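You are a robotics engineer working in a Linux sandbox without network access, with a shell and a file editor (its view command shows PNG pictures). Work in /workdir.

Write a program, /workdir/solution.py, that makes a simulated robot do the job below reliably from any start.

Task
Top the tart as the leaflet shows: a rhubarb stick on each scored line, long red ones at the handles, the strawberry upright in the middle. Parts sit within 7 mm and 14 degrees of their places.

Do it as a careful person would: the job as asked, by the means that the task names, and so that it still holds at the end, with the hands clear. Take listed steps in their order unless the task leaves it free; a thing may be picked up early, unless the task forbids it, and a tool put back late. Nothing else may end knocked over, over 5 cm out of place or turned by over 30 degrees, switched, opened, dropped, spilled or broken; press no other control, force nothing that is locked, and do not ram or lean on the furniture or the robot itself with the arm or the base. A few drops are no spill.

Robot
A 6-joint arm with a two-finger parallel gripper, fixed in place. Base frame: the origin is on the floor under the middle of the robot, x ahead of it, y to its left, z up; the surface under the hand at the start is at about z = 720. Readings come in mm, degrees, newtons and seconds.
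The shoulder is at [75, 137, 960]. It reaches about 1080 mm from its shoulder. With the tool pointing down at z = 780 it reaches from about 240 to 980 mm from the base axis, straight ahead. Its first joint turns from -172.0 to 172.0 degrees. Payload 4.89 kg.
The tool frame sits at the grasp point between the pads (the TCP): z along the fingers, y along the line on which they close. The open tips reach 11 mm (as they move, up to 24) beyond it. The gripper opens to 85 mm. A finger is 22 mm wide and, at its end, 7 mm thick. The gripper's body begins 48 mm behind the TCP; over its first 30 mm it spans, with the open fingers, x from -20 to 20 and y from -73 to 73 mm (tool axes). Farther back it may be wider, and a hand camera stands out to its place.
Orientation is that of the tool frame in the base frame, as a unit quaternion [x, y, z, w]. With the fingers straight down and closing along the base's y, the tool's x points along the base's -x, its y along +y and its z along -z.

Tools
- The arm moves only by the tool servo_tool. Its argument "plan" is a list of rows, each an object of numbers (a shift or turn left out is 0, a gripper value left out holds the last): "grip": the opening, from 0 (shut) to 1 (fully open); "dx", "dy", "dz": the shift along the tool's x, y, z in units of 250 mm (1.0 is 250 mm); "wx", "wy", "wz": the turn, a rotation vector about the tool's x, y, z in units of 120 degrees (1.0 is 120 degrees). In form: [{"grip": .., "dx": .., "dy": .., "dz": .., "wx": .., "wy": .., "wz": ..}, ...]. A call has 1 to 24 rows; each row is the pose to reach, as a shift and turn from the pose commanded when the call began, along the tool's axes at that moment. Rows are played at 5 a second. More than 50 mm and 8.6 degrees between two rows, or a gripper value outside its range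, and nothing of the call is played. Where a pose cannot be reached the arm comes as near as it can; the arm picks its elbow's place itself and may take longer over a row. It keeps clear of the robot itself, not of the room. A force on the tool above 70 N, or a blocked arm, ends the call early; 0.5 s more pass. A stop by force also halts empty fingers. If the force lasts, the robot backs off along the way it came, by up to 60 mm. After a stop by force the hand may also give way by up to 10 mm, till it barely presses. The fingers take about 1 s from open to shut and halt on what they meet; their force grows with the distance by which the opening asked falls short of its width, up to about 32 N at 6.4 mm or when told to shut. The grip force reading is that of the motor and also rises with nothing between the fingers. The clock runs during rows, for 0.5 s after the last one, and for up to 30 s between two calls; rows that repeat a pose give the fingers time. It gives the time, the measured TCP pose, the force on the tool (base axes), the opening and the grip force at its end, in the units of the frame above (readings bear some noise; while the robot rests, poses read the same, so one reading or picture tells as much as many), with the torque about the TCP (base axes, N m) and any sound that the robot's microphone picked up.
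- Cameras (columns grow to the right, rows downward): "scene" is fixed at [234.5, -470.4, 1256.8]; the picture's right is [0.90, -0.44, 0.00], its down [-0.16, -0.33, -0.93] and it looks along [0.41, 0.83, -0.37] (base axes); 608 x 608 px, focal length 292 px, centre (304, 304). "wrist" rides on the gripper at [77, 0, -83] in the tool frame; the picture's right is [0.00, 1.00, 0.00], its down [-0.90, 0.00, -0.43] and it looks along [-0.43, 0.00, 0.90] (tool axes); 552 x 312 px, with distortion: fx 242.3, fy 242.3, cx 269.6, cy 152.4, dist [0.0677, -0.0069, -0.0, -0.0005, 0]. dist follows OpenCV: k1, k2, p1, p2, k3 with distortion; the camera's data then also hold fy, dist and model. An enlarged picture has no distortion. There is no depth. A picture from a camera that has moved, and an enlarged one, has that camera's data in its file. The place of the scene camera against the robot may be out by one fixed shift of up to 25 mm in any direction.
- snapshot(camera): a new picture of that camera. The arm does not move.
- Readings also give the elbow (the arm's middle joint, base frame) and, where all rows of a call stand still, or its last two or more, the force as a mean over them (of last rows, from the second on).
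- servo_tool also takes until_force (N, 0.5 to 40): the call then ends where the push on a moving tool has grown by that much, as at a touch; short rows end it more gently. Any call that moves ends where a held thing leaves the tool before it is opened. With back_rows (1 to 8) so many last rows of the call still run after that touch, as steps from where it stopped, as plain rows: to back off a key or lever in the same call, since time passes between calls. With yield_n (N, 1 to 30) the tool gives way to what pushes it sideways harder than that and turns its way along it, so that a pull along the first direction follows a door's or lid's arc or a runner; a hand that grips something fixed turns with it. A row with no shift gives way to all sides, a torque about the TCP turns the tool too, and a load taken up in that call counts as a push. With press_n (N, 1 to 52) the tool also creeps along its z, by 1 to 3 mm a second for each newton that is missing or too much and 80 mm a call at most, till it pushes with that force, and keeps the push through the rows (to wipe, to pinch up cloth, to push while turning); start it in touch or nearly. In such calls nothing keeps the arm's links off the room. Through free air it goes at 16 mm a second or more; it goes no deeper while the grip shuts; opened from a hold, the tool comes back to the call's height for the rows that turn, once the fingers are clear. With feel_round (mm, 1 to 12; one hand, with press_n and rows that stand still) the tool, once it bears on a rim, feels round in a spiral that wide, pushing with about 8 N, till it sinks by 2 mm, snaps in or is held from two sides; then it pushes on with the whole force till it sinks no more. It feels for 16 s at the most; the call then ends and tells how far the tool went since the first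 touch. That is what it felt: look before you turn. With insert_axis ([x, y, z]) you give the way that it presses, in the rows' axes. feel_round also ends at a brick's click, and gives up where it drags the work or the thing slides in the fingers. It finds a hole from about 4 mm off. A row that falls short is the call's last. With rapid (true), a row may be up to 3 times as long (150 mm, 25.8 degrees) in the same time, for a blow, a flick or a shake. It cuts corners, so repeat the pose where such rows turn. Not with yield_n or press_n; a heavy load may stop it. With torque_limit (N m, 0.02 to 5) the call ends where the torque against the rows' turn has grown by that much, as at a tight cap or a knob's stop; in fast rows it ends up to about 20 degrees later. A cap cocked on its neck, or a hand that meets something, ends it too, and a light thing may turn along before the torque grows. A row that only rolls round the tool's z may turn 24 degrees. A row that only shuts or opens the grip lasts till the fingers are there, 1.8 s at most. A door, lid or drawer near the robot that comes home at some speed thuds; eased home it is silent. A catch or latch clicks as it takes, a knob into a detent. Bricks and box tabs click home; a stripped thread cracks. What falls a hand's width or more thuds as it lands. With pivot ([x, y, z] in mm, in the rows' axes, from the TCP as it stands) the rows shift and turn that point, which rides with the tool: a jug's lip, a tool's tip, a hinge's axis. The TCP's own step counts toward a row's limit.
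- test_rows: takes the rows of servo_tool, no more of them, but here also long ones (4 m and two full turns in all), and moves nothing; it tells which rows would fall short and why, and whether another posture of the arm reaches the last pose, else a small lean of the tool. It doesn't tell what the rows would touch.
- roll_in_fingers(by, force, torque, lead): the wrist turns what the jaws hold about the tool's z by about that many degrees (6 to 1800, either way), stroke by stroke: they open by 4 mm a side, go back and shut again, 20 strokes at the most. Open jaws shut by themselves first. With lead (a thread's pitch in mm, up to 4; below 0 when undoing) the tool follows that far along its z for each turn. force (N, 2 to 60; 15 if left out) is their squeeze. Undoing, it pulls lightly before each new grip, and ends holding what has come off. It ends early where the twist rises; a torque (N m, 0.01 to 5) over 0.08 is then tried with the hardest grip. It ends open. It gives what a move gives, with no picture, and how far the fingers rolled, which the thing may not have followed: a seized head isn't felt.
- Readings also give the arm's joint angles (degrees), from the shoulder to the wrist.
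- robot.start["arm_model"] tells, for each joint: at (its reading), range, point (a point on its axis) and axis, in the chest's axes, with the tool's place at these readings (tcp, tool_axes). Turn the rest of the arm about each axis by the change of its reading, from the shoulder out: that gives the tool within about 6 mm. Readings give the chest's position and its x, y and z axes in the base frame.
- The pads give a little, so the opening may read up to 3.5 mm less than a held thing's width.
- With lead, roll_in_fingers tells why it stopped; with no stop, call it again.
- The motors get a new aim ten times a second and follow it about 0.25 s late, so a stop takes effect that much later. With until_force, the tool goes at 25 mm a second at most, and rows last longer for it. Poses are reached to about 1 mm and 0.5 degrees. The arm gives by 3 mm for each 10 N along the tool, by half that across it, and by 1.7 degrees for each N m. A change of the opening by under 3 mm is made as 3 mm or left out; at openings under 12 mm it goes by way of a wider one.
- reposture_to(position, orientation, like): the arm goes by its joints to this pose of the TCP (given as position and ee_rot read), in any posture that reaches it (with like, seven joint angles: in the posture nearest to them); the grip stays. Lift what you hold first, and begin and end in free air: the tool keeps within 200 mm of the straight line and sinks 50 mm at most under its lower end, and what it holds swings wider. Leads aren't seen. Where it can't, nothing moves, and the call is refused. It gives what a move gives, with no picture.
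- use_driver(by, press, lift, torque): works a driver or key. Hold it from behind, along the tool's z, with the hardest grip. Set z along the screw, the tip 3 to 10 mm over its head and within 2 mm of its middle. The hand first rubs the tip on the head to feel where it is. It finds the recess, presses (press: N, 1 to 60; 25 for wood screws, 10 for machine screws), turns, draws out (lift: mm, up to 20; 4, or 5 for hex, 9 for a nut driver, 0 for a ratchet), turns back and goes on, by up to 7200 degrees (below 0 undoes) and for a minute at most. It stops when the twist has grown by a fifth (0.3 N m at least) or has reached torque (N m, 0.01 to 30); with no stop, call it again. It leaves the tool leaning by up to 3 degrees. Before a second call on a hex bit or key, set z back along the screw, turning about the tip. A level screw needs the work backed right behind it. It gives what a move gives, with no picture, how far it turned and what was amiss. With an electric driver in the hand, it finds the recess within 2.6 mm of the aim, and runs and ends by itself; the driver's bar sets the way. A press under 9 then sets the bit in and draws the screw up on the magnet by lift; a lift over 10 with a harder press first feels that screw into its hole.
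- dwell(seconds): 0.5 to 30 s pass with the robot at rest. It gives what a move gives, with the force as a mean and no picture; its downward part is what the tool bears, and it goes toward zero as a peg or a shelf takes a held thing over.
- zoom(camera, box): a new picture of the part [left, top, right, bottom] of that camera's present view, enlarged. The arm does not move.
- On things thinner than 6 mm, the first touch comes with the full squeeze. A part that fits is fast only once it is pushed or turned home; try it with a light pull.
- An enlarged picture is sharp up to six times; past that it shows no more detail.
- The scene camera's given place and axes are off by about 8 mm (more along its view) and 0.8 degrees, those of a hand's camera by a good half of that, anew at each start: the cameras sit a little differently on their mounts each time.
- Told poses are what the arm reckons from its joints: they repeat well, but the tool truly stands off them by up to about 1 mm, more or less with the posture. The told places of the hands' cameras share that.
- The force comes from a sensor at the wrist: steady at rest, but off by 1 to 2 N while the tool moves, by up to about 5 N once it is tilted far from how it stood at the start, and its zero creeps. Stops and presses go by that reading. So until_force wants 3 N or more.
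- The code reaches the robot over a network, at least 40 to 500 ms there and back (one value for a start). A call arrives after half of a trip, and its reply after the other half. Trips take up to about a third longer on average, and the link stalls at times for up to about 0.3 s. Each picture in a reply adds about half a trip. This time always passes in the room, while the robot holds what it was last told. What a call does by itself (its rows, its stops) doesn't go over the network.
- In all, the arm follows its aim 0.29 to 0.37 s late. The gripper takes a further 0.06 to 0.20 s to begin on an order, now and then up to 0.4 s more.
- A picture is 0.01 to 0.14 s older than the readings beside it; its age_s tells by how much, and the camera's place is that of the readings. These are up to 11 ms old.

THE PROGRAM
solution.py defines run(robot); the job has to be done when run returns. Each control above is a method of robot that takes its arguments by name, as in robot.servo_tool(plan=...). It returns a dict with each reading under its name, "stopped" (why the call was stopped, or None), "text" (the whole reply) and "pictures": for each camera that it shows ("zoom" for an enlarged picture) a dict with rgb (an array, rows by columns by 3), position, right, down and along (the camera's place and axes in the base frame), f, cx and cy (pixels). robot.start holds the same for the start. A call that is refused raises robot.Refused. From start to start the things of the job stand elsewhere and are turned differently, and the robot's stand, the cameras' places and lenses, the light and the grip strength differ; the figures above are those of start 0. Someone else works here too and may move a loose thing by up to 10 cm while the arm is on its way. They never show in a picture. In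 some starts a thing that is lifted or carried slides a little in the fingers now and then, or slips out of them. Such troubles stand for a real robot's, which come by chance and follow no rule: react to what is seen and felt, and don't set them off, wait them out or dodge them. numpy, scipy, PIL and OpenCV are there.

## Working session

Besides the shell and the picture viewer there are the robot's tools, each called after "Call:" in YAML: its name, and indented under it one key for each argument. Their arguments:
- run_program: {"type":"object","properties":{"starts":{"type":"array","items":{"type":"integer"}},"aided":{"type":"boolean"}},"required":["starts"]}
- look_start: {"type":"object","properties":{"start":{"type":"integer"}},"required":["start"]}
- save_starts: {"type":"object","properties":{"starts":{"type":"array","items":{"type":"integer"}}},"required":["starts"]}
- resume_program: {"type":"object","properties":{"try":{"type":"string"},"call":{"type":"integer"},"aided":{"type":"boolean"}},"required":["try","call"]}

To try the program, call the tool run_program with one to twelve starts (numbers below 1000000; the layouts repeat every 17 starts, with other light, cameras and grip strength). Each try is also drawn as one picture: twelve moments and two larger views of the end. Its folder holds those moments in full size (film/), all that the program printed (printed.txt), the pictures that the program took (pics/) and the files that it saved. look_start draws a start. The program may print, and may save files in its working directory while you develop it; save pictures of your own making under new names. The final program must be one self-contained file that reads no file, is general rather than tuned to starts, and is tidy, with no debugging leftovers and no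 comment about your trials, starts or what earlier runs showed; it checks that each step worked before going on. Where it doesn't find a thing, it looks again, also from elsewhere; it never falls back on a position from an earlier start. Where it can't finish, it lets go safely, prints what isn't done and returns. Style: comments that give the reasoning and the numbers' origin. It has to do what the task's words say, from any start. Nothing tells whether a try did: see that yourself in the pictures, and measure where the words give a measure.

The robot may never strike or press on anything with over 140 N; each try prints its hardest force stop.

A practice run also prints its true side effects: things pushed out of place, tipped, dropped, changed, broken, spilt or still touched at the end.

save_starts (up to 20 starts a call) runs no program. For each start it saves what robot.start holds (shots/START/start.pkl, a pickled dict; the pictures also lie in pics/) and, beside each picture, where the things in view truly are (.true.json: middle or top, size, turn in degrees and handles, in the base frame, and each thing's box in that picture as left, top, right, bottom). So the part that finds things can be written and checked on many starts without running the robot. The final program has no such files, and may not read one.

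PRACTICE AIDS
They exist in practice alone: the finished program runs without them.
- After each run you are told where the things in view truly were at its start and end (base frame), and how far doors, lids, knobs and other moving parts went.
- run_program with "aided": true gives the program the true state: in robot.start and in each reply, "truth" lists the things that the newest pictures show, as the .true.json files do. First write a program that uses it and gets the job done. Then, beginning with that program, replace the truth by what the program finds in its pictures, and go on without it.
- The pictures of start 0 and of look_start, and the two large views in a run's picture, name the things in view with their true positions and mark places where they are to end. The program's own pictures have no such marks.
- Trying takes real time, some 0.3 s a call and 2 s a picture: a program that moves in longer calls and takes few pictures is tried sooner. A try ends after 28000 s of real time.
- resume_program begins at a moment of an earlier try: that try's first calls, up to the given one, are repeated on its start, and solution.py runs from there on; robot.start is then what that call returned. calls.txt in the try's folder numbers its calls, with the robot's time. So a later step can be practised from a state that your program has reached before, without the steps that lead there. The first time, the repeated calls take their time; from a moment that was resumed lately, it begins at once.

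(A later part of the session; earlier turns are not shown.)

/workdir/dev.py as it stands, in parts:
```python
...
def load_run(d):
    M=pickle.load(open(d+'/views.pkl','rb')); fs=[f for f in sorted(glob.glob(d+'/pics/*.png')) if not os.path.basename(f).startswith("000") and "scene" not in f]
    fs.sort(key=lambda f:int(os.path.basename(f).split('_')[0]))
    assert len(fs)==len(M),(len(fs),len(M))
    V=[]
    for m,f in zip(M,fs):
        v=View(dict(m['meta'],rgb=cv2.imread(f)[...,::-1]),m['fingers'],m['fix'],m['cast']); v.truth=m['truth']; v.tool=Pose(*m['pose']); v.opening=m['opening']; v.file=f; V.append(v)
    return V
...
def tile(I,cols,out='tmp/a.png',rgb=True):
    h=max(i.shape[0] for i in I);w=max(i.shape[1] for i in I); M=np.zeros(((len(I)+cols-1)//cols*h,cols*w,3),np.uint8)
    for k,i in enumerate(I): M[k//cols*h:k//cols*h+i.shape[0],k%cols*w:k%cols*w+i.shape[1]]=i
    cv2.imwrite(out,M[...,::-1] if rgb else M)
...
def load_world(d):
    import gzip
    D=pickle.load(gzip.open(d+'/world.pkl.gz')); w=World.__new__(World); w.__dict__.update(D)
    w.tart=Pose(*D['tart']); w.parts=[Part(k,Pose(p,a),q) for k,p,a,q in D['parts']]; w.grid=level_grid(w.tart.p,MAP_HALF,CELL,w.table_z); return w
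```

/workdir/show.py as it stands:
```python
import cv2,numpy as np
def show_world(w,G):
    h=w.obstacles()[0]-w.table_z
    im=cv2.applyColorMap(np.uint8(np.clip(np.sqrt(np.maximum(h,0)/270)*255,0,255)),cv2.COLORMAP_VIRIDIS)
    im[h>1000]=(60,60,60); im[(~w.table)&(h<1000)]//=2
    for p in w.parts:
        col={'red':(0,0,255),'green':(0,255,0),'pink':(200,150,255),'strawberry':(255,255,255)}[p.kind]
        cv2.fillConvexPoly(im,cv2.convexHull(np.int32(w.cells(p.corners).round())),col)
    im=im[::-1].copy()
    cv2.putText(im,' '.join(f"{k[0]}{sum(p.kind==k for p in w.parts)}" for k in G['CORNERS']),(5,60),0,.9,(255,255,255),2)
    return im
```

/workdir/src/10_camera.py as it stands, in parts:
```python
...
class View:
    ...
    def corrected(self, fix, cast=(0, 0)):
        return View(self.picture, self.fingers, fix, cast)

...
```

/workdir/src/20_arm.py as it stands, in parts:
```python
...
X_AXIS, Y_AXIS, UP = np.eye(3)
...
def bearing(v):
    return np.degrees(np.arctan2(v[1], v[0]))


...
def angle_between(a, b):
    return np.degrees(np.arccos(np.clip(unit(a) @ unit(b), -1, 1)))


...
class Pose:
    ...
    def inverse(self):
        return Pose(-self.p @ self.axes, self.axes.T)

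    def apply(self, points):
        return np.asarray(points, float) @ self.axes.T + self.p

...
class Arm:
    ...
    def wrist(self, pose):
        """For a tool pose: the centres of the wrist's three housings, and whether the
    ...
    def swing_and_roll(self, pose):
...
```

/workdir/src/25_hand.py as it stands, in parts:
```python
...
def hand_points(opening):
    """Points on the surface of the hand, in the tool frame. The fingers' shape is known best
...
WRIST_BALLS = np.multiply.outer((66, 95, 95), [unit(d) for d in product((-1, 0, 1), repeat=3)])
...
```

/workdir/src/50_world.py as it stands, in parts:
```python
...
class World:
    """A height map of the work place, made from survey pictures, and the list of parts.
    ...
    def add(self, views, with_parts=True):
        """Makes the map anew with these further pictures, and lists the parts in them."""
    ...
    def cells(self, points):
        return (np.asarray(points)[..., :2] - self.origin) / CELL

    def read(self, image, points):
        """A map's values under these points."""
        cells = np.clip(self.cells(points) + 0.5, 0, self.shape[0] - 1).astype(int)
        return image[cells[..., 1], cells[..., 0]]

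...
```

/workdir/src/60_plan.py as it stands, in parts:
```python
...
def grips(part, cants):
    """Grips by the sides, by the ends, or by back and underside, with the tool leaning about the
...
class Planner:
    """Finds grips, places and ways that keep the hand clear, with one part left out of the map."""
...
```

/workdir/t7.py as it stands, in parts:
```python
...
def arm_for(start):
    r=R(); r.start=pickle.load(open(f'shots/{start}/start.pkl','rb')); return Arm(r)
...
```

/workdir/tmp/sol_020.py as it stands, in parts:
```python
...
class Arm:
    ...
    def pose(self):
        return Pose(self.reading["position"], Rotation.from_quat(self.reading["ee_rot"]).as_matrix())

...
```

```bash
cd /workdir; cat src/50_world.py; cat src/90_dev.py src/91_test.py dev.py t23.py
```

```text
# --------------------------------------------------------------------------- the table and what stands on it

NOMINAL_TABLE = 720.0     # measured anew once the tart is in view
CELL = 2.0                # of the height map
MAP_HALF = 800.0
BOARD_HEIGHT = 8.0
CLUTTER_HEIGHT = 260.0    # taken for whatever no picture sees past; the leaflet, the tallest thing, is 230
WALL = 5000.0


def convex(points, shape):
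    mask = np.zeros(shape, np.uint8)
    cv2.fillConvexPoly(mask, np.round(cv2.convexHull(np.float32(points)) * 16).astype(np.int32), 1, shift=4)
    return mask > 0


def grown(mask, mm):
    """A map's mask with its edge moved out by `mm`, or in if that is negative."""
    change = cv2.dilate if mm > 0 else cv2.erode
    return change(mask.astype(np.uint8), disc(abs(mm) / CELL)) > 0


def opened(mask, mm):
    return grown(grown(mask, -mm), mm)


class World:
    """A height map of the work place, made from survey pictures, and the list of parts.

    The room is a box and the table stands square to it. So no wall can stand within the hull
    of the table top, a strip before it, and the `open_air` where the robot is or has been;
    everything beyond that hull counts as wall."""

    def __init__(self, tart, open_air):
        self.tart, self.open_air = tart, open_air
        self.table_z = tart.p[2] - FILLING_DEPTH
        self.origin = tart.p[:2] - MAP_HALF
        self.grid = level_grid(tart.p, MAP_HALF, CELL, self.table_z)
        self.shape = self.grid.shape[:2]
        self.views, self.parts = [], []
        self.footprints = np.zeros(self.shape, bool)      # wherever a part has been seen
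        self.strip = np.zeros(2)                          # from the table's front edge towards the robot

    def add(self, views, with_parts=True):
        """Makes the map anew with these further pictures, and lists the parts in them."""
        self.views += views
        in_tart_frame = self.tart.inverse().apply(self.grid)
        self.radius = np.linalg.norm(in_tart_frame[..., :2], axis=-1)
        dish = self.radius < CRUST_RADII[1] + 2
        handles = (np.abs(in_tart_frame[..., 0]) < 147) & (np.abs(in_tart_frame[..., 1]) < 29)
        blue = self._find_table(dish)
        white = self._find_boards()
        self.floor = np.float32(self.table_z + BOARD_HEIGHT * self.boards)
        self.floor[handles] = self.tart.p[2] + 9
        self.floor[dish] = self.tart.p[2] + CRUST_HEIGHT * (self.radius[dish] > CRUST_RADII[0])
        self.near_edge = ~grown(self.table, -30)
        self.near_table = grown(self.table, 20) & (self.radius < 620)

        for view in views if with_parts else ():
            self.merge(self.spot(view))
        for part in self.parts:
            self.footprints |= convex(self.cells(part.corners), self.shape)
        # The margin round the dish and the parts takes in their shadows.
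        self.known = grown(np.any(blue, 0) & self.table, 2) | self.boards | grown(dish | handles | self.footprints, 12)

        # Whatever else is on the table is no taller than the lowest line of sight that passes over it.
        clutter = np.float32(CLUTTER_HEIGHT * opened(self.table & ~self.known, 4))
        for view, b, w in zip(self.views, blue, white):
            floor_seen = grown(b & self.table | w, -2).astype(np.uint8)
            for height in np.arange(12, CLUTTER_HEIGHT, 4):
                shrink = 1 - height / (view.position[2] - self.table_z)
                if shrink > 0.1:
                    to_height = np.c_[np.eye(2) * shrink, self.cells(view.position) * (1 - shrink)]
                    passes = cv2.warpAffine(floor_seen, to_height, self.shape[::-1], flags=cv2.INTER_NEAREST) > 0
                    clutter[passes] = np.minimum(clutter[passes], height)

        # The skirting keeps the table's edge 17 mm off a wall, and the hull errs outward by some 4 mm.
        free = cv2.convexHull(cv2.findNonZero((grown(self.table, 12) | self.footprints).astype(np.uint8)))[:, 0]
        room = convex(np.vstack([free, free + self.strip / CELL, self.cells(self.open_air)]), self.shape)
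        self.fixed = np.float32(np.where(room, np.where(clutter > 0, self.table_z + clutter, 0), WALL))
        self._fixed_with_margins = [cv2.dilate(self.fixed, disc(mm / CELL)) + up
                                    for mm, up in ((0, 2), (10, 8), (24, 20))]
        return self

    def _find_table(self, dish):
        """Sets self.table, the hull of the top, and returns the bare top that each view sees."""
        def joined_to_dish(mask, gap):
            _, pieces = cv2.connectedComponents((grown(mask, gap / 2) | dish).astype(np.uint8))
            return mask & (pieces == pieces[dish][0]) | dish

        blue = [view.sample(table_pixels(view), self.grid) > 0.5 for view in self.views]
        looked = np.sum([view.sample(view.clear, self.grid) > 0.5 for view in self.views], 0)
        agreed = opened(np.sum(blue, 0) > 0.55 * looked, 4)
        top = joined_to_dish(agreed, 16)
        # The room's floor mirrors the sky in places. That is cut off along the table's front
        # edge, which is the longest straight piece of the outline on the robot's side.
        edge = self.grid[top & ~grown(top, -2)] - self.tart.p
        lines = []
        for yaw in bearing(self.tart.p - self.open_air.mean(0)) + np.arange(-45, 45, 0.25):
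            counts, limits = np.histogram(edge @ heading(yaw), np.arange(-600, -140, 2))
            counts = counts[1:] + counts[:-1]
            lines.append((counts.max(), yaw, limits[counts.argmax()]))
        count, yaw, front = max(lines)
        if count * CELL > 350 and len(self.views) > 1:
            # Behind that edge, pieces of the top may be parted by the length of a stick.
            top = joined_to_dish(agreed & ((self.grid - self.tart.p) @ heading(yaw) > front), 70)
            self.strip = -150 * heading(yaw)[:2]          # as far as a leaning hand overhangs
        self.table = convex(cv2.findNonZero(top.astype(np.uint8)), self.shape)
        return blue

    def _find_boards(self):
        """Sets self.boards, the white rectangles beside the dish, and returns what each view sees of them."""
        views, grid = self.views, self.grid + BOARD_HEIGHT * UP
        white = [view.sample(white_pixels(view), grid) > 0.5 for view in views]
        blue = [view.sample(table_pixels(view), grid) > 0.5 for view in views]
        looked = np.sum([view.sample(view.clear, grid) > 0.5 for view in views], 0)
        whiter = np.sum(white, 0) > np.maximum(0.5 * looked, np.sum(blue, 0))
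        whiter = opened(whiter & grown(self.table, -4) & (self.radius > 135), 10)
        self.boards = np.zeros(self.shape, bool)
        for outline in cv2.findContours(whiter.astype(np.uint8), cv2.RETR_EXTERNAL, cv2.CHAIN_APPROX_NONE)[0]:
            rectangle = cv2.minAreaRect(outline)
            area = convex(cv2.boxPoints(rectangle), self.shape)
            # With parts on it a board is four fifths white, the printed leaflet half at most.
            if min(rectangle[1]) * CELL > 120 and whiter[area].mean() > 0.65 and self.radius[area].min() < 300:
                self.boards |= area
        return [w & self.boards for w in white]

    def facing(self, roughly):
        """The bearing across the table that is nearest to `roughly`. The edges of table, boards and
        leaflet all run square to it, so four times their angle is the same for them all."""
        total = 0
        for view in self.views:
            dy, dx = np.gradient(cv2.GaussianBlur(view.sample(table_pixels(view), self.grid), (0, 0), 2.5))
            slopes = (dx + 1j * dy)[grown(view.sample(view.clear, self.grid) > 0.99, -16) & (self.radius < 450)]
            total += np.sum(np.abs(slopes) ** 2 * np.exp(4j * np.angle(slopes)))
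        return roughly + wrap(np.degrees(np.angle(total)) / 4 - roughly, 90)

    def cells(self, points):
        return (np.asarray(points)[..., :2] - self.origin) / CELL

    def read(self, image, points):
        """A map's values under these points."""
        cells = np.clip(self.cells(points) + 0.5, 0, self.shape[0] - 1).astype(int)
        return image[cells[..., 1], cells[..., 0]]

    def level(self, point):
        return float(self.read(self.floor, point))

    def spot(self, view):
        """The parts in a picture. Printed ones and other red things have no table, board or filling round them."""
        rows, columns = np.mgrid[:view.height, :view.width]
        under = view.on_plane(np.stack([columns, rows], -1), self.table_z + BOARD_HEIGHT)
        ground = (table_pixels(view) | white_pixels(view) & self.read(self.boards, under)
                  | self.read(self.radius < 140, under))
        others = (skin(view, "pink") > 0) | (skin(view, "green") > 0) | ~view.clear
        parts = []
        for part in spot_parts(view, self.level, [part for part in self.parts if part.placed]):
            around = part.pose.p + ring(SIZE[part.kind][0] / 2 + 10, 0, 36)[None]
            share = view.sample(ground & ~others, around).sum() / max(view.sample(~others, around).sum(), 1)
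            if share > 0.35 and self.read(self.near_table, part.pose.p):
                parts.append(part)
        return parts

    def merge(self, spotted):
        """Adds parts to the list. Of two that lie on the same spot, the better fit stays."""
        for new in spotted:
            rivals = [old for old in self.parts if old.overlaps(new)]
            if all(old.quality < new.quality for old in rivals):
                self.parts = [old for old in self.parts if old not in rivals] + [new]

    def observe(self, view):
        """Brings the list of loose parts up to date with a newer picture."""
        spotted = self.spot(view)
        for old in [part for part in self.parts if not part.placed]:
            same = [new for new in spotted if old.overlaps(new) and (old.kind == "green") == (new.kind == "green")]
            if same:
                new = max(same, key=lambda part: part.quality)
                spotted.remove(new)
                if new.quality > min(old.quality - 0.1, 0.7):
                    old.kind, old.pose, old.quality = new.kind, new.pose, new.quality
            elif in_full_view(view, old.kind, old.pose) and cover(view, old.kind, old.pose) < 0.4:
                self.parts.remove(old)
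        self.parts += [new for new in spotted if not any(old.overlaps(new) for old in self.parts)]

    def free_spots(self, without):
        """Up to three places on a board or the table with level, empty ground round them, far from tall things."""
        heights = self.obstacles(without)[0]
        level = cv2.morphologyEx(heights, cv2.MORPH_GRADIENT, disc(1)) == 0
        free = level & self.table & self.known & (self.radius > 150) & (heights < self.table_z + BOARD_HEIGHT + 2)
        room, headroom = (CELL * cv2.distanceTransform(mask.astype(np.uint8), cv2.DIST_L2, 5)
                          for mask in (free, self.fixed == 0))
        score = np.minimum(room, 48) + 0.15 * np.minimum(headroom, 160) - 0.03 * self.radius
        score[room <= 30] = -np.inf                       # a long stick reaches 27 mm from its middle
        spots = []
        while len(spots) < 3 and np.isfinite(score.max()):
            spot = self.grid.reshape(-1, 3)[score.argmax()]
            spots.append(np.r_[spot[:2], self.level(spot)])
            score[np.linalg.norm(self.grid - spot, axis=-1) < 90] = -np.inf
        return spots

    def ground(self, without):
        """The height map of the table, the boards, the tart and all parts but one."""
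        heights = self.floor.copy()
        for part in self.parts:
            if part is not without:
                footprint = convex(self.cells(part.corners), self.shape)
                heights[footprint] = np.maximum(heights[footprint], part.corners[:, 2].max())
        return heights

    def obstacles(self, without=None):
        """Three height maps of all but one part, with ever wider margins."""
        ground = self.ground(without)
        return [np.maximum(fixed, cv2.dilate(ground, disc(mm / CELL)) + up)
                for fixed, (mm, up) in zip(self._fixed_with_margins, ((0, 0.8), (4, 0.8), (12, 10)))]

    def fit(self, part, views):
        """Fits the part to close pictures of it. Returns the share of its outline that fits, its
        pose, and the log odds by which its roll beats any other.

        On even ground it can only lie flat, and most lie right way up, so other poses have to
        fit clearly better. One picture can't tell a tilt from a change of place."""
        kind, ground = part.kind, self.ground(part)
        levels = {self.level(part.pose.p), *self.read(self.floor, part.corners)}
        around = part.surroundings(5)
        uneven = np.ptp(self.read(ground, around)) > 3 or not self.read(self.table, around).all()
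        lowest, highest = cv2.erode(ground, disc(2)), cv2.dilate(ground, disc(2))

        def flat(axes, place, favour):
            sight = views[0].position - place
            for level in levels:
                start = resting(kind, axes, np.r_[place[:2], level])
                start.p[:2] += sight[:2] * (start.p[2] - place[2]) / sight[2]      # stay on the line of sight
                yield favour, *fit_outline(views, kind, start, FLAT)

        def merit(fit):
            # It can neither be sunk into the ground nor float above it.
            favour, score, pose = fit
            points = pose.apply(np.vstack([CORNERS[kind] * [share, 1, 1] for share in (1, 0.7, 0.4, 0.1)]))
            sunk = (self.read(lowest, points) - points[:, 2]).max()
            afloat = (points[:, 2] - self.read(highest, points)).min()
            return score + favour - 0.04 * np.clip(max(sunk, afloat) - 1.5, 0, 8)

        upright = turn(UP, bearing(part.pose.axes[:, 0]))
        fits = list(flat(upright, part.pose.p, 0.05))
        if max(score for _, score, _ in fits) < 0.88:
            # Toppled, or on end. A stick on end looks like a piece of one that lies, so that fits too easily.
            tipped, favour = (turn(X_AXIS, BERRY_FLANK), -0.05) if kind == "strawberry" else (turn(Y_AXIS, 90), -0.2)
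            for yaw in range(0, 360, 45 if kind == "strawberry" else 90):
                fits += flat(turn(UP, yaw) @ tipped, part.pose.p, favour)
            if len(views) > 1 and uneven:
                nearest = max(fits, key=merit)[2]
                fits += [(-0.02, *fit_outline(views, kind, Pose(nearest.p, nearest.axes @ turn(Y_AXIS, pitch)), FREE))
                           for pitch in (0, -30, 30)]
        _, score, pose = max(fits, key=merit)
        if kind == "strawberry" or abs(pose.axes[2, 0]) > 0.9:
            return score, pose, np.inf

        axis, roll, certainty = find_roll(views, kind, pose, uneven)
        rest = min(RESTING_ROLLS, key=lambda rest: abs(wrap(rest - roll)))
        off = abs(wrap(rest - roll))                  # one picture may misjudge the roll by 15 degrees
        level = turn(UP, bearing(axis.axes[:, 0])) @ turn(X_AXIS, rest if off < 20 else roll)
        fits = list(flat(level, pose.p, 0.05 * (off < 10)))
        if len(views) > 1 and (uneven or off >= 10):
            start = Pose(pose.p, axis.axes @ turn(X_AXIS, roll))
            fits.append((0, *fit_outline(views, kind, start, (20, 20, 20, 0.03, 40, 40), start.axes)))
        return *max(fits, key=merit)[1:], certainty


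# ---- development only
import pickle, time, traceback
np.set_printoptions(precision=1, suppress=True, linewidth=200)
_LOG = open('log.txt', 'w'); _VIEWS = []; _STATE = {'clock': 0, 'calls': 0, 'truth': None}
def log(*a): print(f"[{_STATE['clock']:.0f}s c{_STATE['calls']} v{len(_VIEWS)}]", *a, file=_LOG, flush=True)
class _Spy:
    def __init__(s, r): s.r = r; s.start = r.start; s.Refused = r.Refused
    def __getattr__(s, n):
        f = getattr(s.r, n)
        def g(**k):
            out = f(**k); _STATE['calls'] += 1; _STATE['clock'] = out.get('clock', _STATE['clock'])
            if out.get('pictures'): _STATE['truth'] = out.get('truth')
            if out.get('stopped') and 'as much as was asked' not in out['stopped']: log('  stopped:', out['stopped'][:110], out['position'])
            for w in ('thud', 'crack', 'short'):
                if w in out['text'] and n == 'servo_tool': log('  text:', out['text'][-200:].replace('\n', ' | ')); break
            return out
        return g
def _desc(p): return f"{p.p.round(1)} y{bearing(p.axes[:,0]):.0f} p{np.degrees(np.arcsin(np.clip(p.axes[2,0],-1,1))):.0f} r{np.degrees(np.arctan2(p.axes[2,1],p.axes[2,2])):.0f}"
def _truth(part, tool=None):
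    T = _STATE['truth']; T = T['things'] if isinstance(T, dict) else T
    T = [t for t in T or [] if part.kind in t['name']]
    if not T: return ''
    t = min(T, key=lambda t: np.linalg.norm(part.pose.p - t['centre'])); e = t['centre'] - part.pose.p
    if np.linalg.norm(e) > 25: return '| TRUE ?'
    if tool is not None: e = e @ tool.axes
    return f"| TRUE d{e} dyaw {wrap(t['yaw'] - bearing(part.pose.axes[:, 0]), 180):.0f} tilt {t.get('tilt')}"
def _distinct(T):
    out = []
    for t in T:
        if all(angle_between(t[2].axes[:, 2], o[2].axes[:, 2]) > 12 for o in out): out.append(t)
    return out
_view0 = Eye._view
def _view1(self, picture):
    aim = self.arm.aim.p; v = _view0(self, picture); _STATE.setdefault('drift', []).append(np.linalg.norm(aim - self.arm.aim.p)); v.index = len(_VIEWS)
    _VIEWS.append(dict(meta={k: x for k, x in picture.items() if k != 'rgb'}, fingers=v.fingers, fix=v.fix, cast=v.cast, truth=_STATE['truth'],
                       pose=(self.arm.pose.p, self.arm.pose.axes), opening=self.arm.opening, calls=_STATE['calls']))
    return v
Eye._view = _view1
_run0 = run
def run(robot):
    t = time.process_time()
    try: _run0(_Spy(robot))
    except Exception: log(traceback.format_exc()); print(traceback.format_exc()[-900:])
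    finally:
        pickle.dump(_VIEWS, open('views.pkl', 'wb')); print('clock', _STATE['clock'], 'calls', _STATE['calls'], 'views', len(_VIEWS), 'cpu', round(time.process_time() - t)); log('drift', np.percentile(_STATE['drift'], [50, 90, 100]))
def _keep_world(w):
    import gzip
    d = {k: v for k, v in w.__dict__.items() if k not in ('grid', 'parts', 'tart', 'views')}
    d['tart'] = (w.tart.p, w.tart.axes); d['parts'] = [(p.kind, p.pose.p, p.pose.axes, p.quality) for p in w.parts]
    pickle.dump(d, gzip.open('world.pkl.gz', 'wb', 1))
# dev only: work only on the parts that seem out of reach at first
def _only(self):
    self.find_tart()
    hard = [p for p in self.world.parts if not Planner(self.arm, self.world, p).plan(next(s for s in self.slots if s.kind == p.kind).pose)]
    log('hard', [(p.kind, p.pose.p) for p in hard])
    for p in hard:
        slot = next(s for s in self.slots if s.kind == p.kind and not s.part)
        self.choose = lambda slot: p if p in self.world.parts else None
        while not slot.part and slot.tries < 4 and p in self.world.parts:
            slot.tries += 1; self.work_on(slot)
        print(p.kind, 'placed', bool(slot.part), 'tries', slot.tries)
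    self.slots = self.slots[:1]
Job.run = _only
import glob,json,pickle,time,sys,os
for f in sorted(glob.glob('/workdir/src/[0-8]*.py')): exec(compile(open(f).read(),f,'exec'))
def load(f):
    j=json.load(open(f[:-4]+'.json')); j['rgb']=cv2.imread(f)[...,::-1]; return View(j)
np.set_printoptions(precision=2,suppress=True,linewidth=160)
from show import show_world
def load_run(d):
    M=pickle.load(open(d+'/views.pkl','rb')); fs=[f for f in sorted(glob.glob(d+'/pics/*.png')) if not os.path.basename(f).startswith("000") and "scene" not in f]
    fs.sort(key=lambda f:int(os.path.basename(f).split('_')[0]))
    assert len(fs)==len(M),(len(fs),len(M))
    V=[]
    for m,f in zip(M,fs):
        v=View(dict(m['meta'],rgb=cv2.imread(f)[...,::-1]),m['fingers'],m['fix'],m['cast']); v.truth=m['truth']; v.tool=Pose(*m['pose']); v.opening=m['opening']; v.file=f; V.append(v)
    return V
def draw(v,kind,pose,col=(0,255,255),im=None):
    im=v.rgb.copy() if im is None else im
    cv2.polylines(im,[np.round(silhouette(v,kind,pose)[1]*16).astype('i4')],True,col,1,cv2.LINE_AA,4); return im
def tile(I,cols,out='tmp/a.png',rgb=True):
    h=max(i.shape[0] for i in I);w=max(i.shape[1] for i in I); M=np.zeros(((len(I)+cols-1)//cols*h,cols*w,3),np.uint8)
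    for k,i in enumerate(I): M[k//cols*h:k//cols*h+i.shape[0],k%cols*w:k%cols*w+i.shape[1]]=i
    cv2.imwrite(out,M[...,::-1] if rgb else M)
def desc(p): return f"{p.p.round(1)} yaw {bearing(p.axes[:,0]):.1f} pitch {np.degrees(np.arcsin(p.axes[2,0])):.1f} roll {np.degrees(np.arctan2(p.axes[2,1],p.axes[2,2])):.0f}"
def kind_of(n): return next((k for k in CORNERS if k in n),None)
def things(t): return t['things'] if isinstance(t,dict) else (t or [])
def log(*a): print(*a)
_desc=lambda p: f"{p.p.round(1)} y{bearing(p.axes[:,0]):.0f} p{np.degrees(np.arcsin(np.clip(p.axes[2,0],-1,1))):.0f} r{np.degrees(np.arctan2(p.axes[2,1],p.axes[2,2])):.0f}"
def _distinct(T):
    out = []
    for t in T:
        if all(angle_between(t[2].axes[:, 2], o[2].axes[:, 2]) > 12 for o in out): out.append(t)
    return out
def load_world(d):
    import gzip
    D=pickle.load(gzip.open(d+'/world.pkl.gz')); w=World.__new__(World); w.__dict__.update(D)
    w.tart=Pose(*D['tart']); w.parts=[Part(k,Pose(p,a),q) for k,p,a,q in D['parts']]; w.grid=level_grid(w.tart.p,MAP_HALF,CELL,w.table_z); return w
from dev import *
from multiprocessing import Pool
class R: pass
DIRS=np.array([unit(d) for d in product((-1,0,1),repeat=3)])
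def job(d):
    global WRIST_BALLS
    n=int(d.split('start')[1]); r=R(); r.start=pickle.load(open(f'shots/{n%17}/start.pkl','rb')); arm=Arm(r)
    w=load_world(d); slots=leaflet_slots(w.tart); out=[]
    for p in w.parts:
        s=next(s for s in slots if s.kind==p.kind); c=[]
        for radii in ((66,66,66),(66,95,95)):
            WRIST_BALLS=np.multiply.outer(radii,DIRS)
            pl=Planner(arm,w,p).plan(s.pose); c.append(round(float(pl.cost),1) if pl else None)
        if c[0]!=c[1] or c[0] is None: out.append((p.kind,p.pose.p[:2].round().tolist(),c))
    return d[5:],n%17,out
with Pool(4) as P:
    for r in P.imap(job,sorted(glob.glob('runs/034_*')+glob.glob('runs/035_*'))): print(*r,flush=True)
```

```bash
cd /workdir; cat runs/037_start92/log.txt | cut -c1-200 | sed -n 1,80p; ls runs/037_start92 runs/037_start92/pics | head -80; cat show.py t7.py
```

```text
[54s c30 v15] calibrated [-6.7 -1.6 13.8] [-0.11, -0.18, 0.07] 0.07 8 6 tart [566.1 410.1 742.1] 135.1
[54s c30 v15] parts {'strawberry': 1, 'pink': 6, 'red': 6, 'green': 6}
[54s c30 v15] hard [('green', array([307.2, 671.2, 728.1])), ('pink', array([955.1, 326.2, 728.1]))]
[54s c30 v15] slot green 30 try 1 part green [307.2 671.2 728.1] 0.91
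[87s c32 v16]   fit green 1 0.93 [311.7 662.5 736.1] y24 p-0 r0 | TRUE d[-0.7  0.5 -0.1] dyaw -0 tilt 0 cert 14.8 cover [0.95]
[93s c34 v17]   fit green 2 0.88 [311.6 662.8 736.1] y24 p0 r-0 | TRUE d[-0.6  0.2 -0.1] dyaw -0 tilt 0 cert 28.5 cover [0.96, 0.95]
[93s c34 v17]   plan stage 10.0 w 50 62 lean 20 in hand [ 0.   0.  17.9] goal [530.1 216.1 728.1] y30 p0 r0
[99s c36 v17]   gripped 48.8 14.2 width 50.0 [0.2, -1.2, 0.5] off [0.2 1.1 0.3]
[106s c39 v18]   in hand 0.45 [-3.4 -0.   0.1] [ 0.  0. -0.] | TRUE d[-0.7 -0.2  1.5] dyaw -0 tilt 0
[111s c41 v18]   touch [-0.8  0.8  2.9]
[114s c43 v18] slot green 30 try 2 part green [530.1 216.1 728.1] 0.9
[119s c45 v19]   fit green 1 0.96 [531.9 213.9 728.1] y30 p-0 r-0 | TRUE d[-0.9  0.1 -0.1] dyaw 0 tilt 0 cert 10.7 cover [0.93]
[123s c47 v20]   fit green 2 0.87 [531.8 213.7 728.1] y30 p0 r-0 | TRUE d[-0.8  0.3 -0.1] dyaw -0 tilt 0 cert 24.9 cover [0.95, 0.91]
[123s c47 v20]   plan final 0.1 w 19 31 lean 0 in hand [ 0.   0.  18.4] goal [486.3 431.3 750.1] y-15 p0 r0
[130s c49 v20]   gripped 18.0 15.1 width 18.6 [0.6, 0.1, 0.5] off [-0.   0.6 -0.7]
[134s c52 v21]   in hand 0.83 [ 0.8 -0.1  0. ] [-0. -0.  0.] | TRUE d[ 1.2 -0.4 -0.5] dyaw -0 tilt 0
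[139s c53 v21]   touch [-0.4 -0.5 -0.6]
[142s c56 v22]   check green 30 0.94 off [1. 0.] | TRUE d[ 0.1  0.6 -0.1] dyaw -0 tilt 0
[142s c56 v22] slot pink 30 try 1 part pink [955.1 326.2 728.1] 0.9
[152s c58 v23]   fit pink 1 0.96 [955.4 325.5 728.1] y120 p0 r0 | TRUE d[-0.4 -0.5 -0.1] dyaw 0 tilt 0 cert 9.4 cover [0.92]
[152s c58 v23]   over clutter 135 300 420 -135 0
[174s c63 v25]   fit pink 2 0.94 [955.4 325.3 728.1] y120 p-0 r0 | TRUE d[-0.4 -0.3 -0.1] dyaw 0 tilt 0 cert 16.7 cover [0.93, 0.91]
[185s c66 v26]   fit pink 3 0.94 [955.3 325.3 728.1] y120 p0 r0 | TRUE d[-0.3 -0.3 -0.1] dyaw 0 tilt 0 cert 27.3 cover [0.92, 0.91, 0.98]
[197s c69 v27]   fit pink 4 0.94 [955.3 325.4 728.1] y120 p-0 r0 | TRUE d[-0.3 -0.4 -0.1] dyaw 0 tilt 0 cert 34.4 cover [0.92, 0.91, 0.98, 0.91]
[197s c69 v27]   no plan
[205s c71 v28] slot pink 30 try 2 part pink [955.8 325.8 728.1] 0.91
[221s c73 v29]   fit pink 1 0.96 [955.5 325.5 728.1] y120 p0 r0 | TRUE d[-0.5 -0.5 -0.1] dyaw 0 tilt 0 cert 10.5 cover [0.92]
[221s c73 v29]   over clutter 135 300 420 -135 0
[246s c78 v31]   fit pink 2 0.94 [955.4 325.4 728.1] y120 p-0 r0 | TRUE d[-0.4 -0.4 -0.1] dyaw 0 tilt 0 cert 19.0 cover [0.92, 0.91]
[257s c81 v32]   fit pink 3 0.94 [955.4 325.4 728.1] y120 p-0 r0 | TRUE d[-0.4 -0.4 -0.1] dyaw 0 tilt 0 cert 25.7 cover [0.92, 0.9, 0.99]
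[268s c84 v33]   fit pink 4 0.94 [955.4 325.3 728.1] y120 p-0 r0 | TRUE d[-0.4 -0.3 -0.1] dyaw 0 tilt 0 cert 33.6 cover [0.92, 0.9, 0.99, 0.91]
[268s c84 v33]   no plan
[276s c86 v34] slot pink 30 try 3 part pink [955.6 326.3 728.1] 0.9
[293s c88 v35]   fit pink 1 0.97 [955.2 325.3 728.1] y120 p0 r0 | TRUE d[-0.2 -0.3 -0.1] dyaw 0 tilt 0 cert 12.2 cover [0.91]
[305s c91 v36]   fit pink 2 0.95 [955.3 325.3 728.1] y120 p-0 r0 | TRUE d[-0.3 -0.3 -0.1] dyaw 0 tilt 0 cert 18.7 cover [0.91, 0.9]
[316s c94 v37]   fit pink 3 0.95 [955.3 325.3 728.1] y120 p0 r0 | TRUE d[-0.3 -0.3 -0.1] dyaw 0 tilt 0 cert 31.6 cover [0.91, 0.9, 0.98]
[328s c97 v38]   fit pink 4 0.95 [955.3 325.3 728.1] y120 p-0 r0 | TRUE d[-0.3 -0.3 -0.1] dyaw 0 tilt 0 cert 36.3 cover [0.91, 0.9, 0.98, 0.91]
[328s c97 v38]   no plan
[336s c99 v39] slot pink 30 try 4 part pink [955.6 326.4 728.1] 0.9
[353s c101 v40]   fit pink 1 0.96 [955.5 325.5 728.1] y120 p0 r0 | TRUE d[-0.5 -0.5 -0.1] dyaw 0 tilt 0 cert 10.0 cover [0.93]
[365s c104 v41]   fit pink 2 0.93 [955.4 325.4 728.1] y120 p-0 r0 | TRUE d[-0.4 -0.4 -0.1] dyaw 0 tilt 0 cert 18.0 cover [0.92, 0.91]
[376s c107 v42]   fit pink 3 0.94 [955.3 325.4 728.1] y120 p0 r0 | TRUE d[-0.3 -0.4 -0.1] dyaw 0 tilt 0 cert 27.6 cover [0.92, 0.9, 0.99]
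[388s c110 v43]   fit pink 4 0.93 [955.3 325.4 728.1] y120 p-0 r0 | TRUE d[-0.3 -0.4 -0.1] dyaw 0 tilt 0 cert 36.1 cover [0.92, 0.91, 0.99, 0.91]
[388s c110 v43]   no plan
[396s c112 v44] drift [1.1 1.6 2.1]
runs/037_start92:
calls.txt
film
film.png
log.txt
pics
printed.txt
solution.py
views.pkl
world.pkl.gz

runs/037_start92/pics:
000_scene.json
000_scene.png
000_wrist.json
000_wrist.png
001_scene.json
001_scene.png
002_wrist.json
002_wrist.png
005_wrist.json
005_wrist.png
007_wrist.json
007_wrist.png
010_wrist.json
010_wrist.png
012_wrist.json
012_wrist.png
015_wrist.json
015_wrist.png
017_wrist.json
017_wrist.png
020_wrist.json
020_wrist.png
022_wrist.json
022_wrist.png
025_wrist.json
025_wrist.png
027_wrist.json
027_wrist.png
030_wrist.json
030_wrist.png
032_wrist.json
032_wrist.png
035_wrist.json
035_wrist.png
037_wrist.json
037_wrist.png
040_zoom.json
040_zoom.png
043_zoom.json
043_zoom.png
050_zoom.json
050_zoom.png
058_zoom.json
058_zoom.png
060_zoom.json
060_zoom.png
066_zoom.json
066_zoom.png
072_zoom.json
072_zoom.png
075_zoom.json
075_zoom.png
079_wrist.json
079_wrist.png
082_zoom.json
082_zoom.png
086_zoom.json
086_zoom.png
090_zoom.json
090_zoom.png
092_wrist.json
092_wrist.png
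095_zoom.json
095_zoom.png
099_wrist.json
099_wrist.png
101_zoom.json
101_zoom.png
import cv2,numpy as np
def show_world(w,G):
    h=w.obstacles()[0]-w.table_z
    im=cv2.applyColorMap(np.uint8(np.clip(np.sqrt(np.maximum(h,0)/270)*255,0,255)),cv2.COLORMAP_VIRIDIS)
    im[h>1000]=(60,60,60); im[(~w.table)&(h<1000)]//=2
    for p in w.parts:
        col={'red':(0,0,255),'green':(0,255,0),'pink':(200,150,255),'strawberry':(255,255,255)}[p.kind]
        cv2.fillConvexPoly(im,cv2.convexHull(np.int32(w.cells(p.corners).round())),col)
    im=im[::-1].copy()
    cv2.putText(im,' '.join(f"{k[0]}{sum(p.kind==k for p in w.parts)}" for k in G['CORNERS']),(5,60),0,.9,(255,255,255),2)
    return im
from dev import *
class R: pass
def arm_for(start):
    r=R(); r.start=pickle.load(open(f'shots/{start}/start.pkl','rb')); return Arm(r)
def rebuild(d):
    V=load_run(d); old=load_world(d); fix,cast=V[-1].fix,V[-1].cast
    S=[v for v in V if v.opening<5 and v.fix is None]
    arm=arm_for(int(d.split('start')[1]))
    return V,arm,World(old.tart,np.vstack([arm.shoulder+ring(200,0),arm.pose.p])).add([v.corrected(fix,cast) for v in S])
if __name__=='__main__':
    V,arm,w=rebuild(sys.argv[1]); cv2.imwrite('tmp/a.png',show_world(w,globals()))
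```

```bash
cd /workdir; cat > t24.py <<'E'
from dev import *
from t7 import arm_for
d='runs/037_start92'
V=load_run(d); w=load_world(d); arm=arm_for(7)
im=show_world(w,globals())
print(im.shape, w.facing if False else '')
p=min(w.parts,key=lambda p:np.linalg.norm(p.pose.p[:2]-(955,325)))
c=w.cells(p.pose.p).astype(int); y=im.shape[0]-1-c[1]
crop=im[max(y-200,0):y+200,c[0]-250:c[0]+150]
tile([cv2.resize(crop,None,fx=1.5,fy=1.5,interpolation=cv2.INTER_NEAREST)[...,::-1],cv2.imread(d+'/pics/000_scene.png')[...,::-1],V[23].rgb,V[27].rgb],2)
print(arm.span,arm.shoulder,arm.side_step,arm.wrist_link,arm.hand_length)
E
python3 t24.py
```

```text
(801, 801, 3) 
816.9752162770903 [ 60.   0. 960.] 134.0427 100.02695000000001 242.08220000000003
```

View /workdir/tmp/a.png

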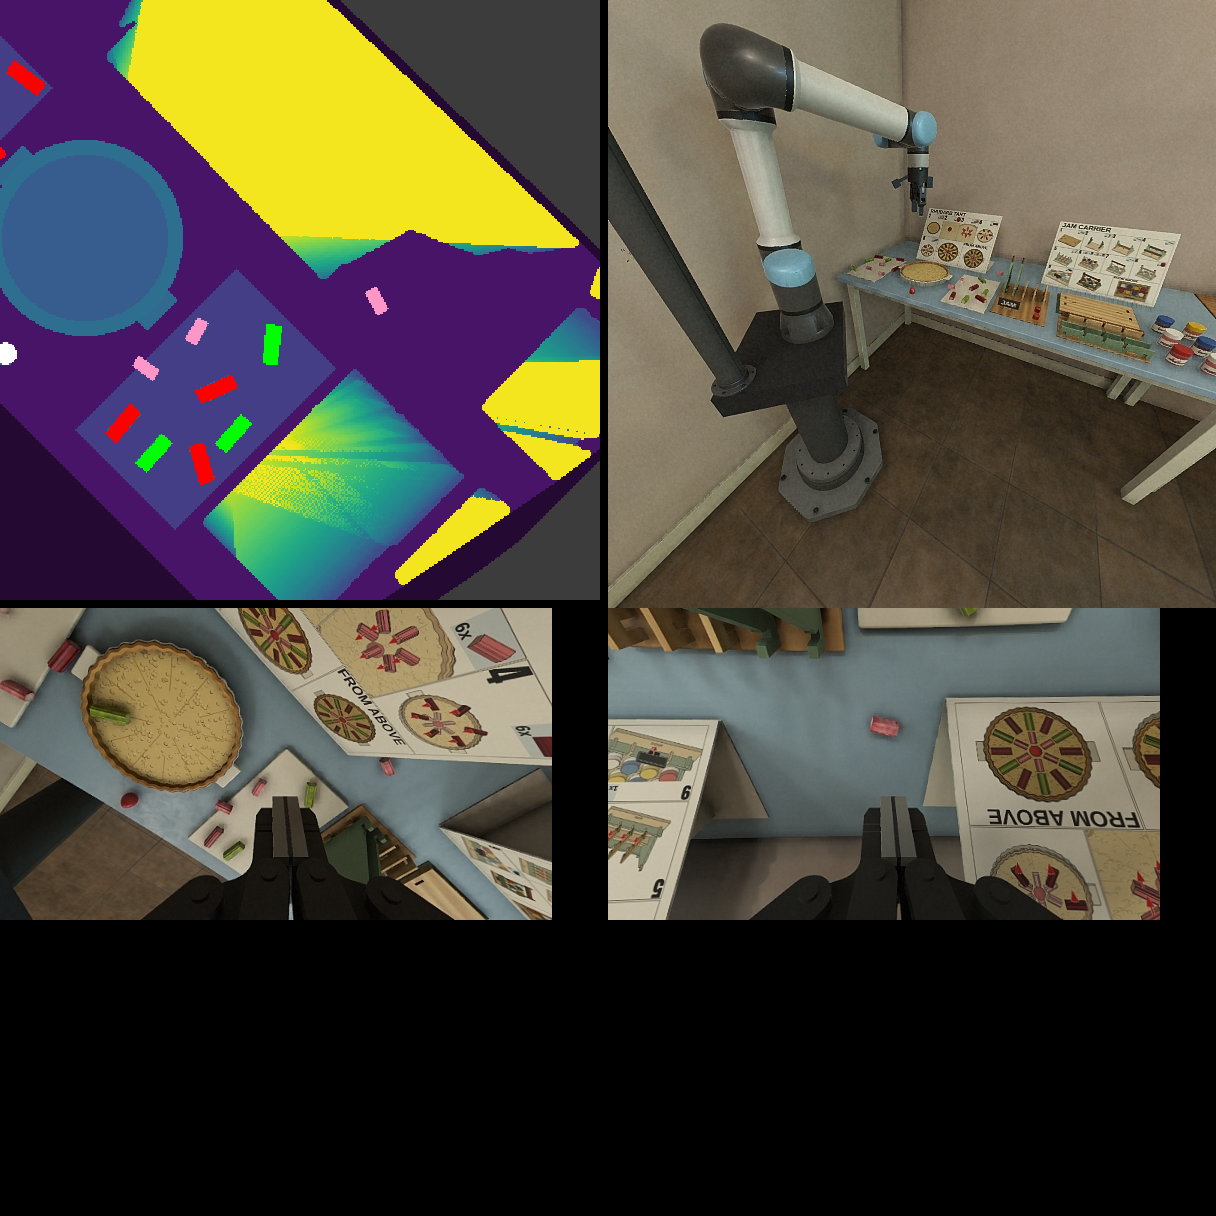

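```bash
cd /workdir; cat > t24.py <<'E'
from dev import *
from t7 import arm_for
from collections import Counter
d='runs/037_start92'
V=load_run(d); old=load_world(d); arm=arm_for(7); fix,cast=V[-1].fix,V[-1].cast
S=[v for v in V if v.opening<5 and 'wrist' in v.file]
print([(V.index(v)) for v in S])
w=World(old.tart,old.open_air).add([v.corrected(fix,cast) for v in S],with_parts=False) if False else None
w=World(old.tart,old.open_air); w.parts=old.parts; w.add([v.corrected(fix,cast) for v in S],with_parts=False)
im=show_world(w,globals())
p=min(w.parts,key=lambda p:np.linalg.norm(p.pose.p[:2]-(955,325)))
c=w.cells(p.pose.p).astype(int); y=im.shape[0]-1-c[1]
crop=im[max(y-150,0):y+150,c[0]-150:c[0]+150]
tile([cv2.resize(crop,None,fx=2,fy=2,interpolation=cv2.INTER_NEAREST)[...,::-1]]+[v.rgb for v in S[-3:]],2)
P=Planner(arm,w,p)
rows=[]
for g in grips(p,(0,12,-12,24,-24)):
    res=[]
    for pose in (g.tool,g.above):
        h,ok=arm.wrist(pose); st=np.linalg.norm(h[2]-arm.shoulder)
        pts=np.vstack([pose.apply(hand_points(round(g.opening))),*(h[:,None]+WRIST_BALLS)])
        pen=w.read(P.maps[0],pts)-pts[:,2]
        res.append((st,ok,(pen>0).sum(),pen.max(),pose.inverse().apply(pts[pen.argmax()])))
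    rows.append((g,res))
print(len(rows),'reach ok',sum(r[0][1] and r[1][1] for g,r in rows),'free',sum(r[0][2]==0 and r[1][2]==0 for g,r in rows))
def dg(g): return f"lean {angle_between(g.tool.axes[:,2],-UP):.0f} leanaz {bearing(g.tool.axes[:,2]):.0f} yaw {arm.swing_and_roll(g.tool)[1]:.0f} w {g.width:.0f} o {g.opening:.0f} cost {g.cost:.1f}"
free=[(max(r[0][0],r[1][0]),g,r) for g,r in rows if r[0][2]==0 and r[1][2]==0]
free.sort(key=lambda t:t[0])
for s,g,r in free[:12]: print('free',round(s),r[0][1],r[1][1],dg(g))
reach=[(r[0][2]+r[1][2],g,r) for g,r in rows if r[0][1] and r[1][1]]
reach.sort(key=lambda t:t[0])
for s,g,r in reach[:15]: print('reach',s,dg(g),[ (x[2],round(x[3]),x[4].round()) for x in r])
E
python3 t24.py
```

```text
[1, 2, 3, 4, 5, 6, 7, 8, 23, 27, 29, 33, 38, 43]
7020 reach ok 2056 free 103
free 845 False False lean 0 leanaz 0 yaw 120 w 16 o 28 cost 0.6
free 845 False False lean 0 leanaz 0 yaw 120 w 16 o 23 cost 1.3
free 845 False False lean 0 leanaz 0 yaw 120 w 16 o 28 cost 1.0
free 845 False False lean 0 leanaz 0 yaw 120 w 16 o 23 cost 1.8
free 845 False False lean 0 leanaz 0 yaw 120 w 16 o 28 cost 1.4
free 845 False False lean 0 leanaz 0 yaw 120 w 16 o 23 cost 2.2
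free 846 False False lean 0 leanaz 0 yaw 120 w 16 o 28 cost 0.3
free 846 False False lean 0 leanaz 0 yaw 120 w 16 o 23 cost 1.0
free 846 False False lean 0 leanaz 0 yaw 120 w 16 o 28 cost 0.7
free 846 False False lean 0 leanaz 0 yaw 120 w 16 o 23 cost 1.5
free 846 False False lean 0 leanaz 0 yaw 120 w 16 o 28 cost 1.1
free 846 False False lean 0 leanaz 0 yaw 120 w 16 o 23 cost 1.9
reach 1 lean 12 leanaz 30 yaw 120 w 17 o 24 cost 2.7 [(np.int64(1), 80, array([ 154.,  184., -192.])), (np.int64(0), -14, array([ 170.,  129., -193.]))]
reach 1 lean 12 leanaz 30 yaw 120 w 17 o 29 cost 2.4 [(np.int64(1), 78, array([ 154.,  184., -192.])), (np.int64(0), -16, array([ 170.,  129., -193.]))]
reach 1 lean 12 leanaz 30 yaw 120 w 17 o 24 cost 3.1 [(np.int64(1), 78, array([ 154.,  184., -192.])), (np.int64(0), -16, array([ 170.,  129., -193.]))]
reach 2 lean 12 leanaz 30 yaw 120 w 17 o 24 cost 2.1 [(np.int64(2), 72, array([ 153.,  185., -193.])), (np.int64(0), -22, array([ 169.,  130., -193.]))]
reach 2 lean 12 leanaz 30 yaw 120 w 17 o 29 cost 1.8 [(np.int64(2), 70, array([ 153.,  185., -193.])), (np.int64(0), -24, array([ 169.,  130., -193.]))]
reach 2 lean 12 leanaz 30 yaw 120 w 17 o 24 cost 2.6 [(np.int64(2), 70, array([ 153.,  185., -193.])), (np.int64(0), -24, array([ 169.,  130., -193.]))]
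reach 2 lean 16 leanaz 70 yaw 121 w 17 o 29 cost 2.2 [(np.int64(2), 27, array([  99.,  162., -182.])), (np.int64(0), -10, array([  98.,  162., -183.]))]
reach 2 lean 16 leanaz 70 yaw 121 w 17 o 24 cost 3.0 [(np.int64(2), 27, array([  99.,  162., -182.])), (np.int64(0), -10, array([  98.,  162., -183.]))]
reach 2 lean 16 leanaz 70 yaw -59 w 17 o 29 cost 2.2 [(np.int64(2), 27, array([ -99., -162., -182.])), (np.int64(0), -10, array([ -98., -162., -183.]))]
reach 2 lean 16 leanaz 70 yaw -59 w 17 o 24 cost 3.0 [(np.int64(2), 27, array([ -99., -162., -182.])), (np.int64(0), -10, array([ -98., -162., -183.]))]
reach 3 lean 12 leanaz 30 yaw 120 w 17 o 24 cost 2.4 [(np.int64(2), 76, array([ 153.,  184., -192.])), (np.int64(1), 39, array([ 153.,  185., -192.]))]
reach 3 lean 12 leanaz 30 yaw 120 w 17 o 29 cost 2.1 [(np.int64(2), 74, array([ 153.,  184., -192.])), (np.int64(1), 37, array([ 153.,  185., -192.]))]
reach 3 lean 12 leanaz 30 yaw 120 w 17 o 24 cost 2.8 [(np.int64(2), 74, array([ 153.,  184., -192.])), (np.int64(1), 37, array([ 153.,  185., -192.]))]
reach 3 lean 16 leanaz -10 yaw 119 w 17 o 29 cost 2.5 [(np.int64(3), 34, array([ 147.,  181., -160.])), (np.int64(0), -7, array([ 146.,  181., -160.]))]
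reach 3 lean 16 leanaz -10 yaw 119 w 17 o 24 cost 3.2 [(np.int64(3), 34, array([ 147.,  181., -160.])), (np.int64(0), -7, array([ 146.,  181., -160.]))]
```

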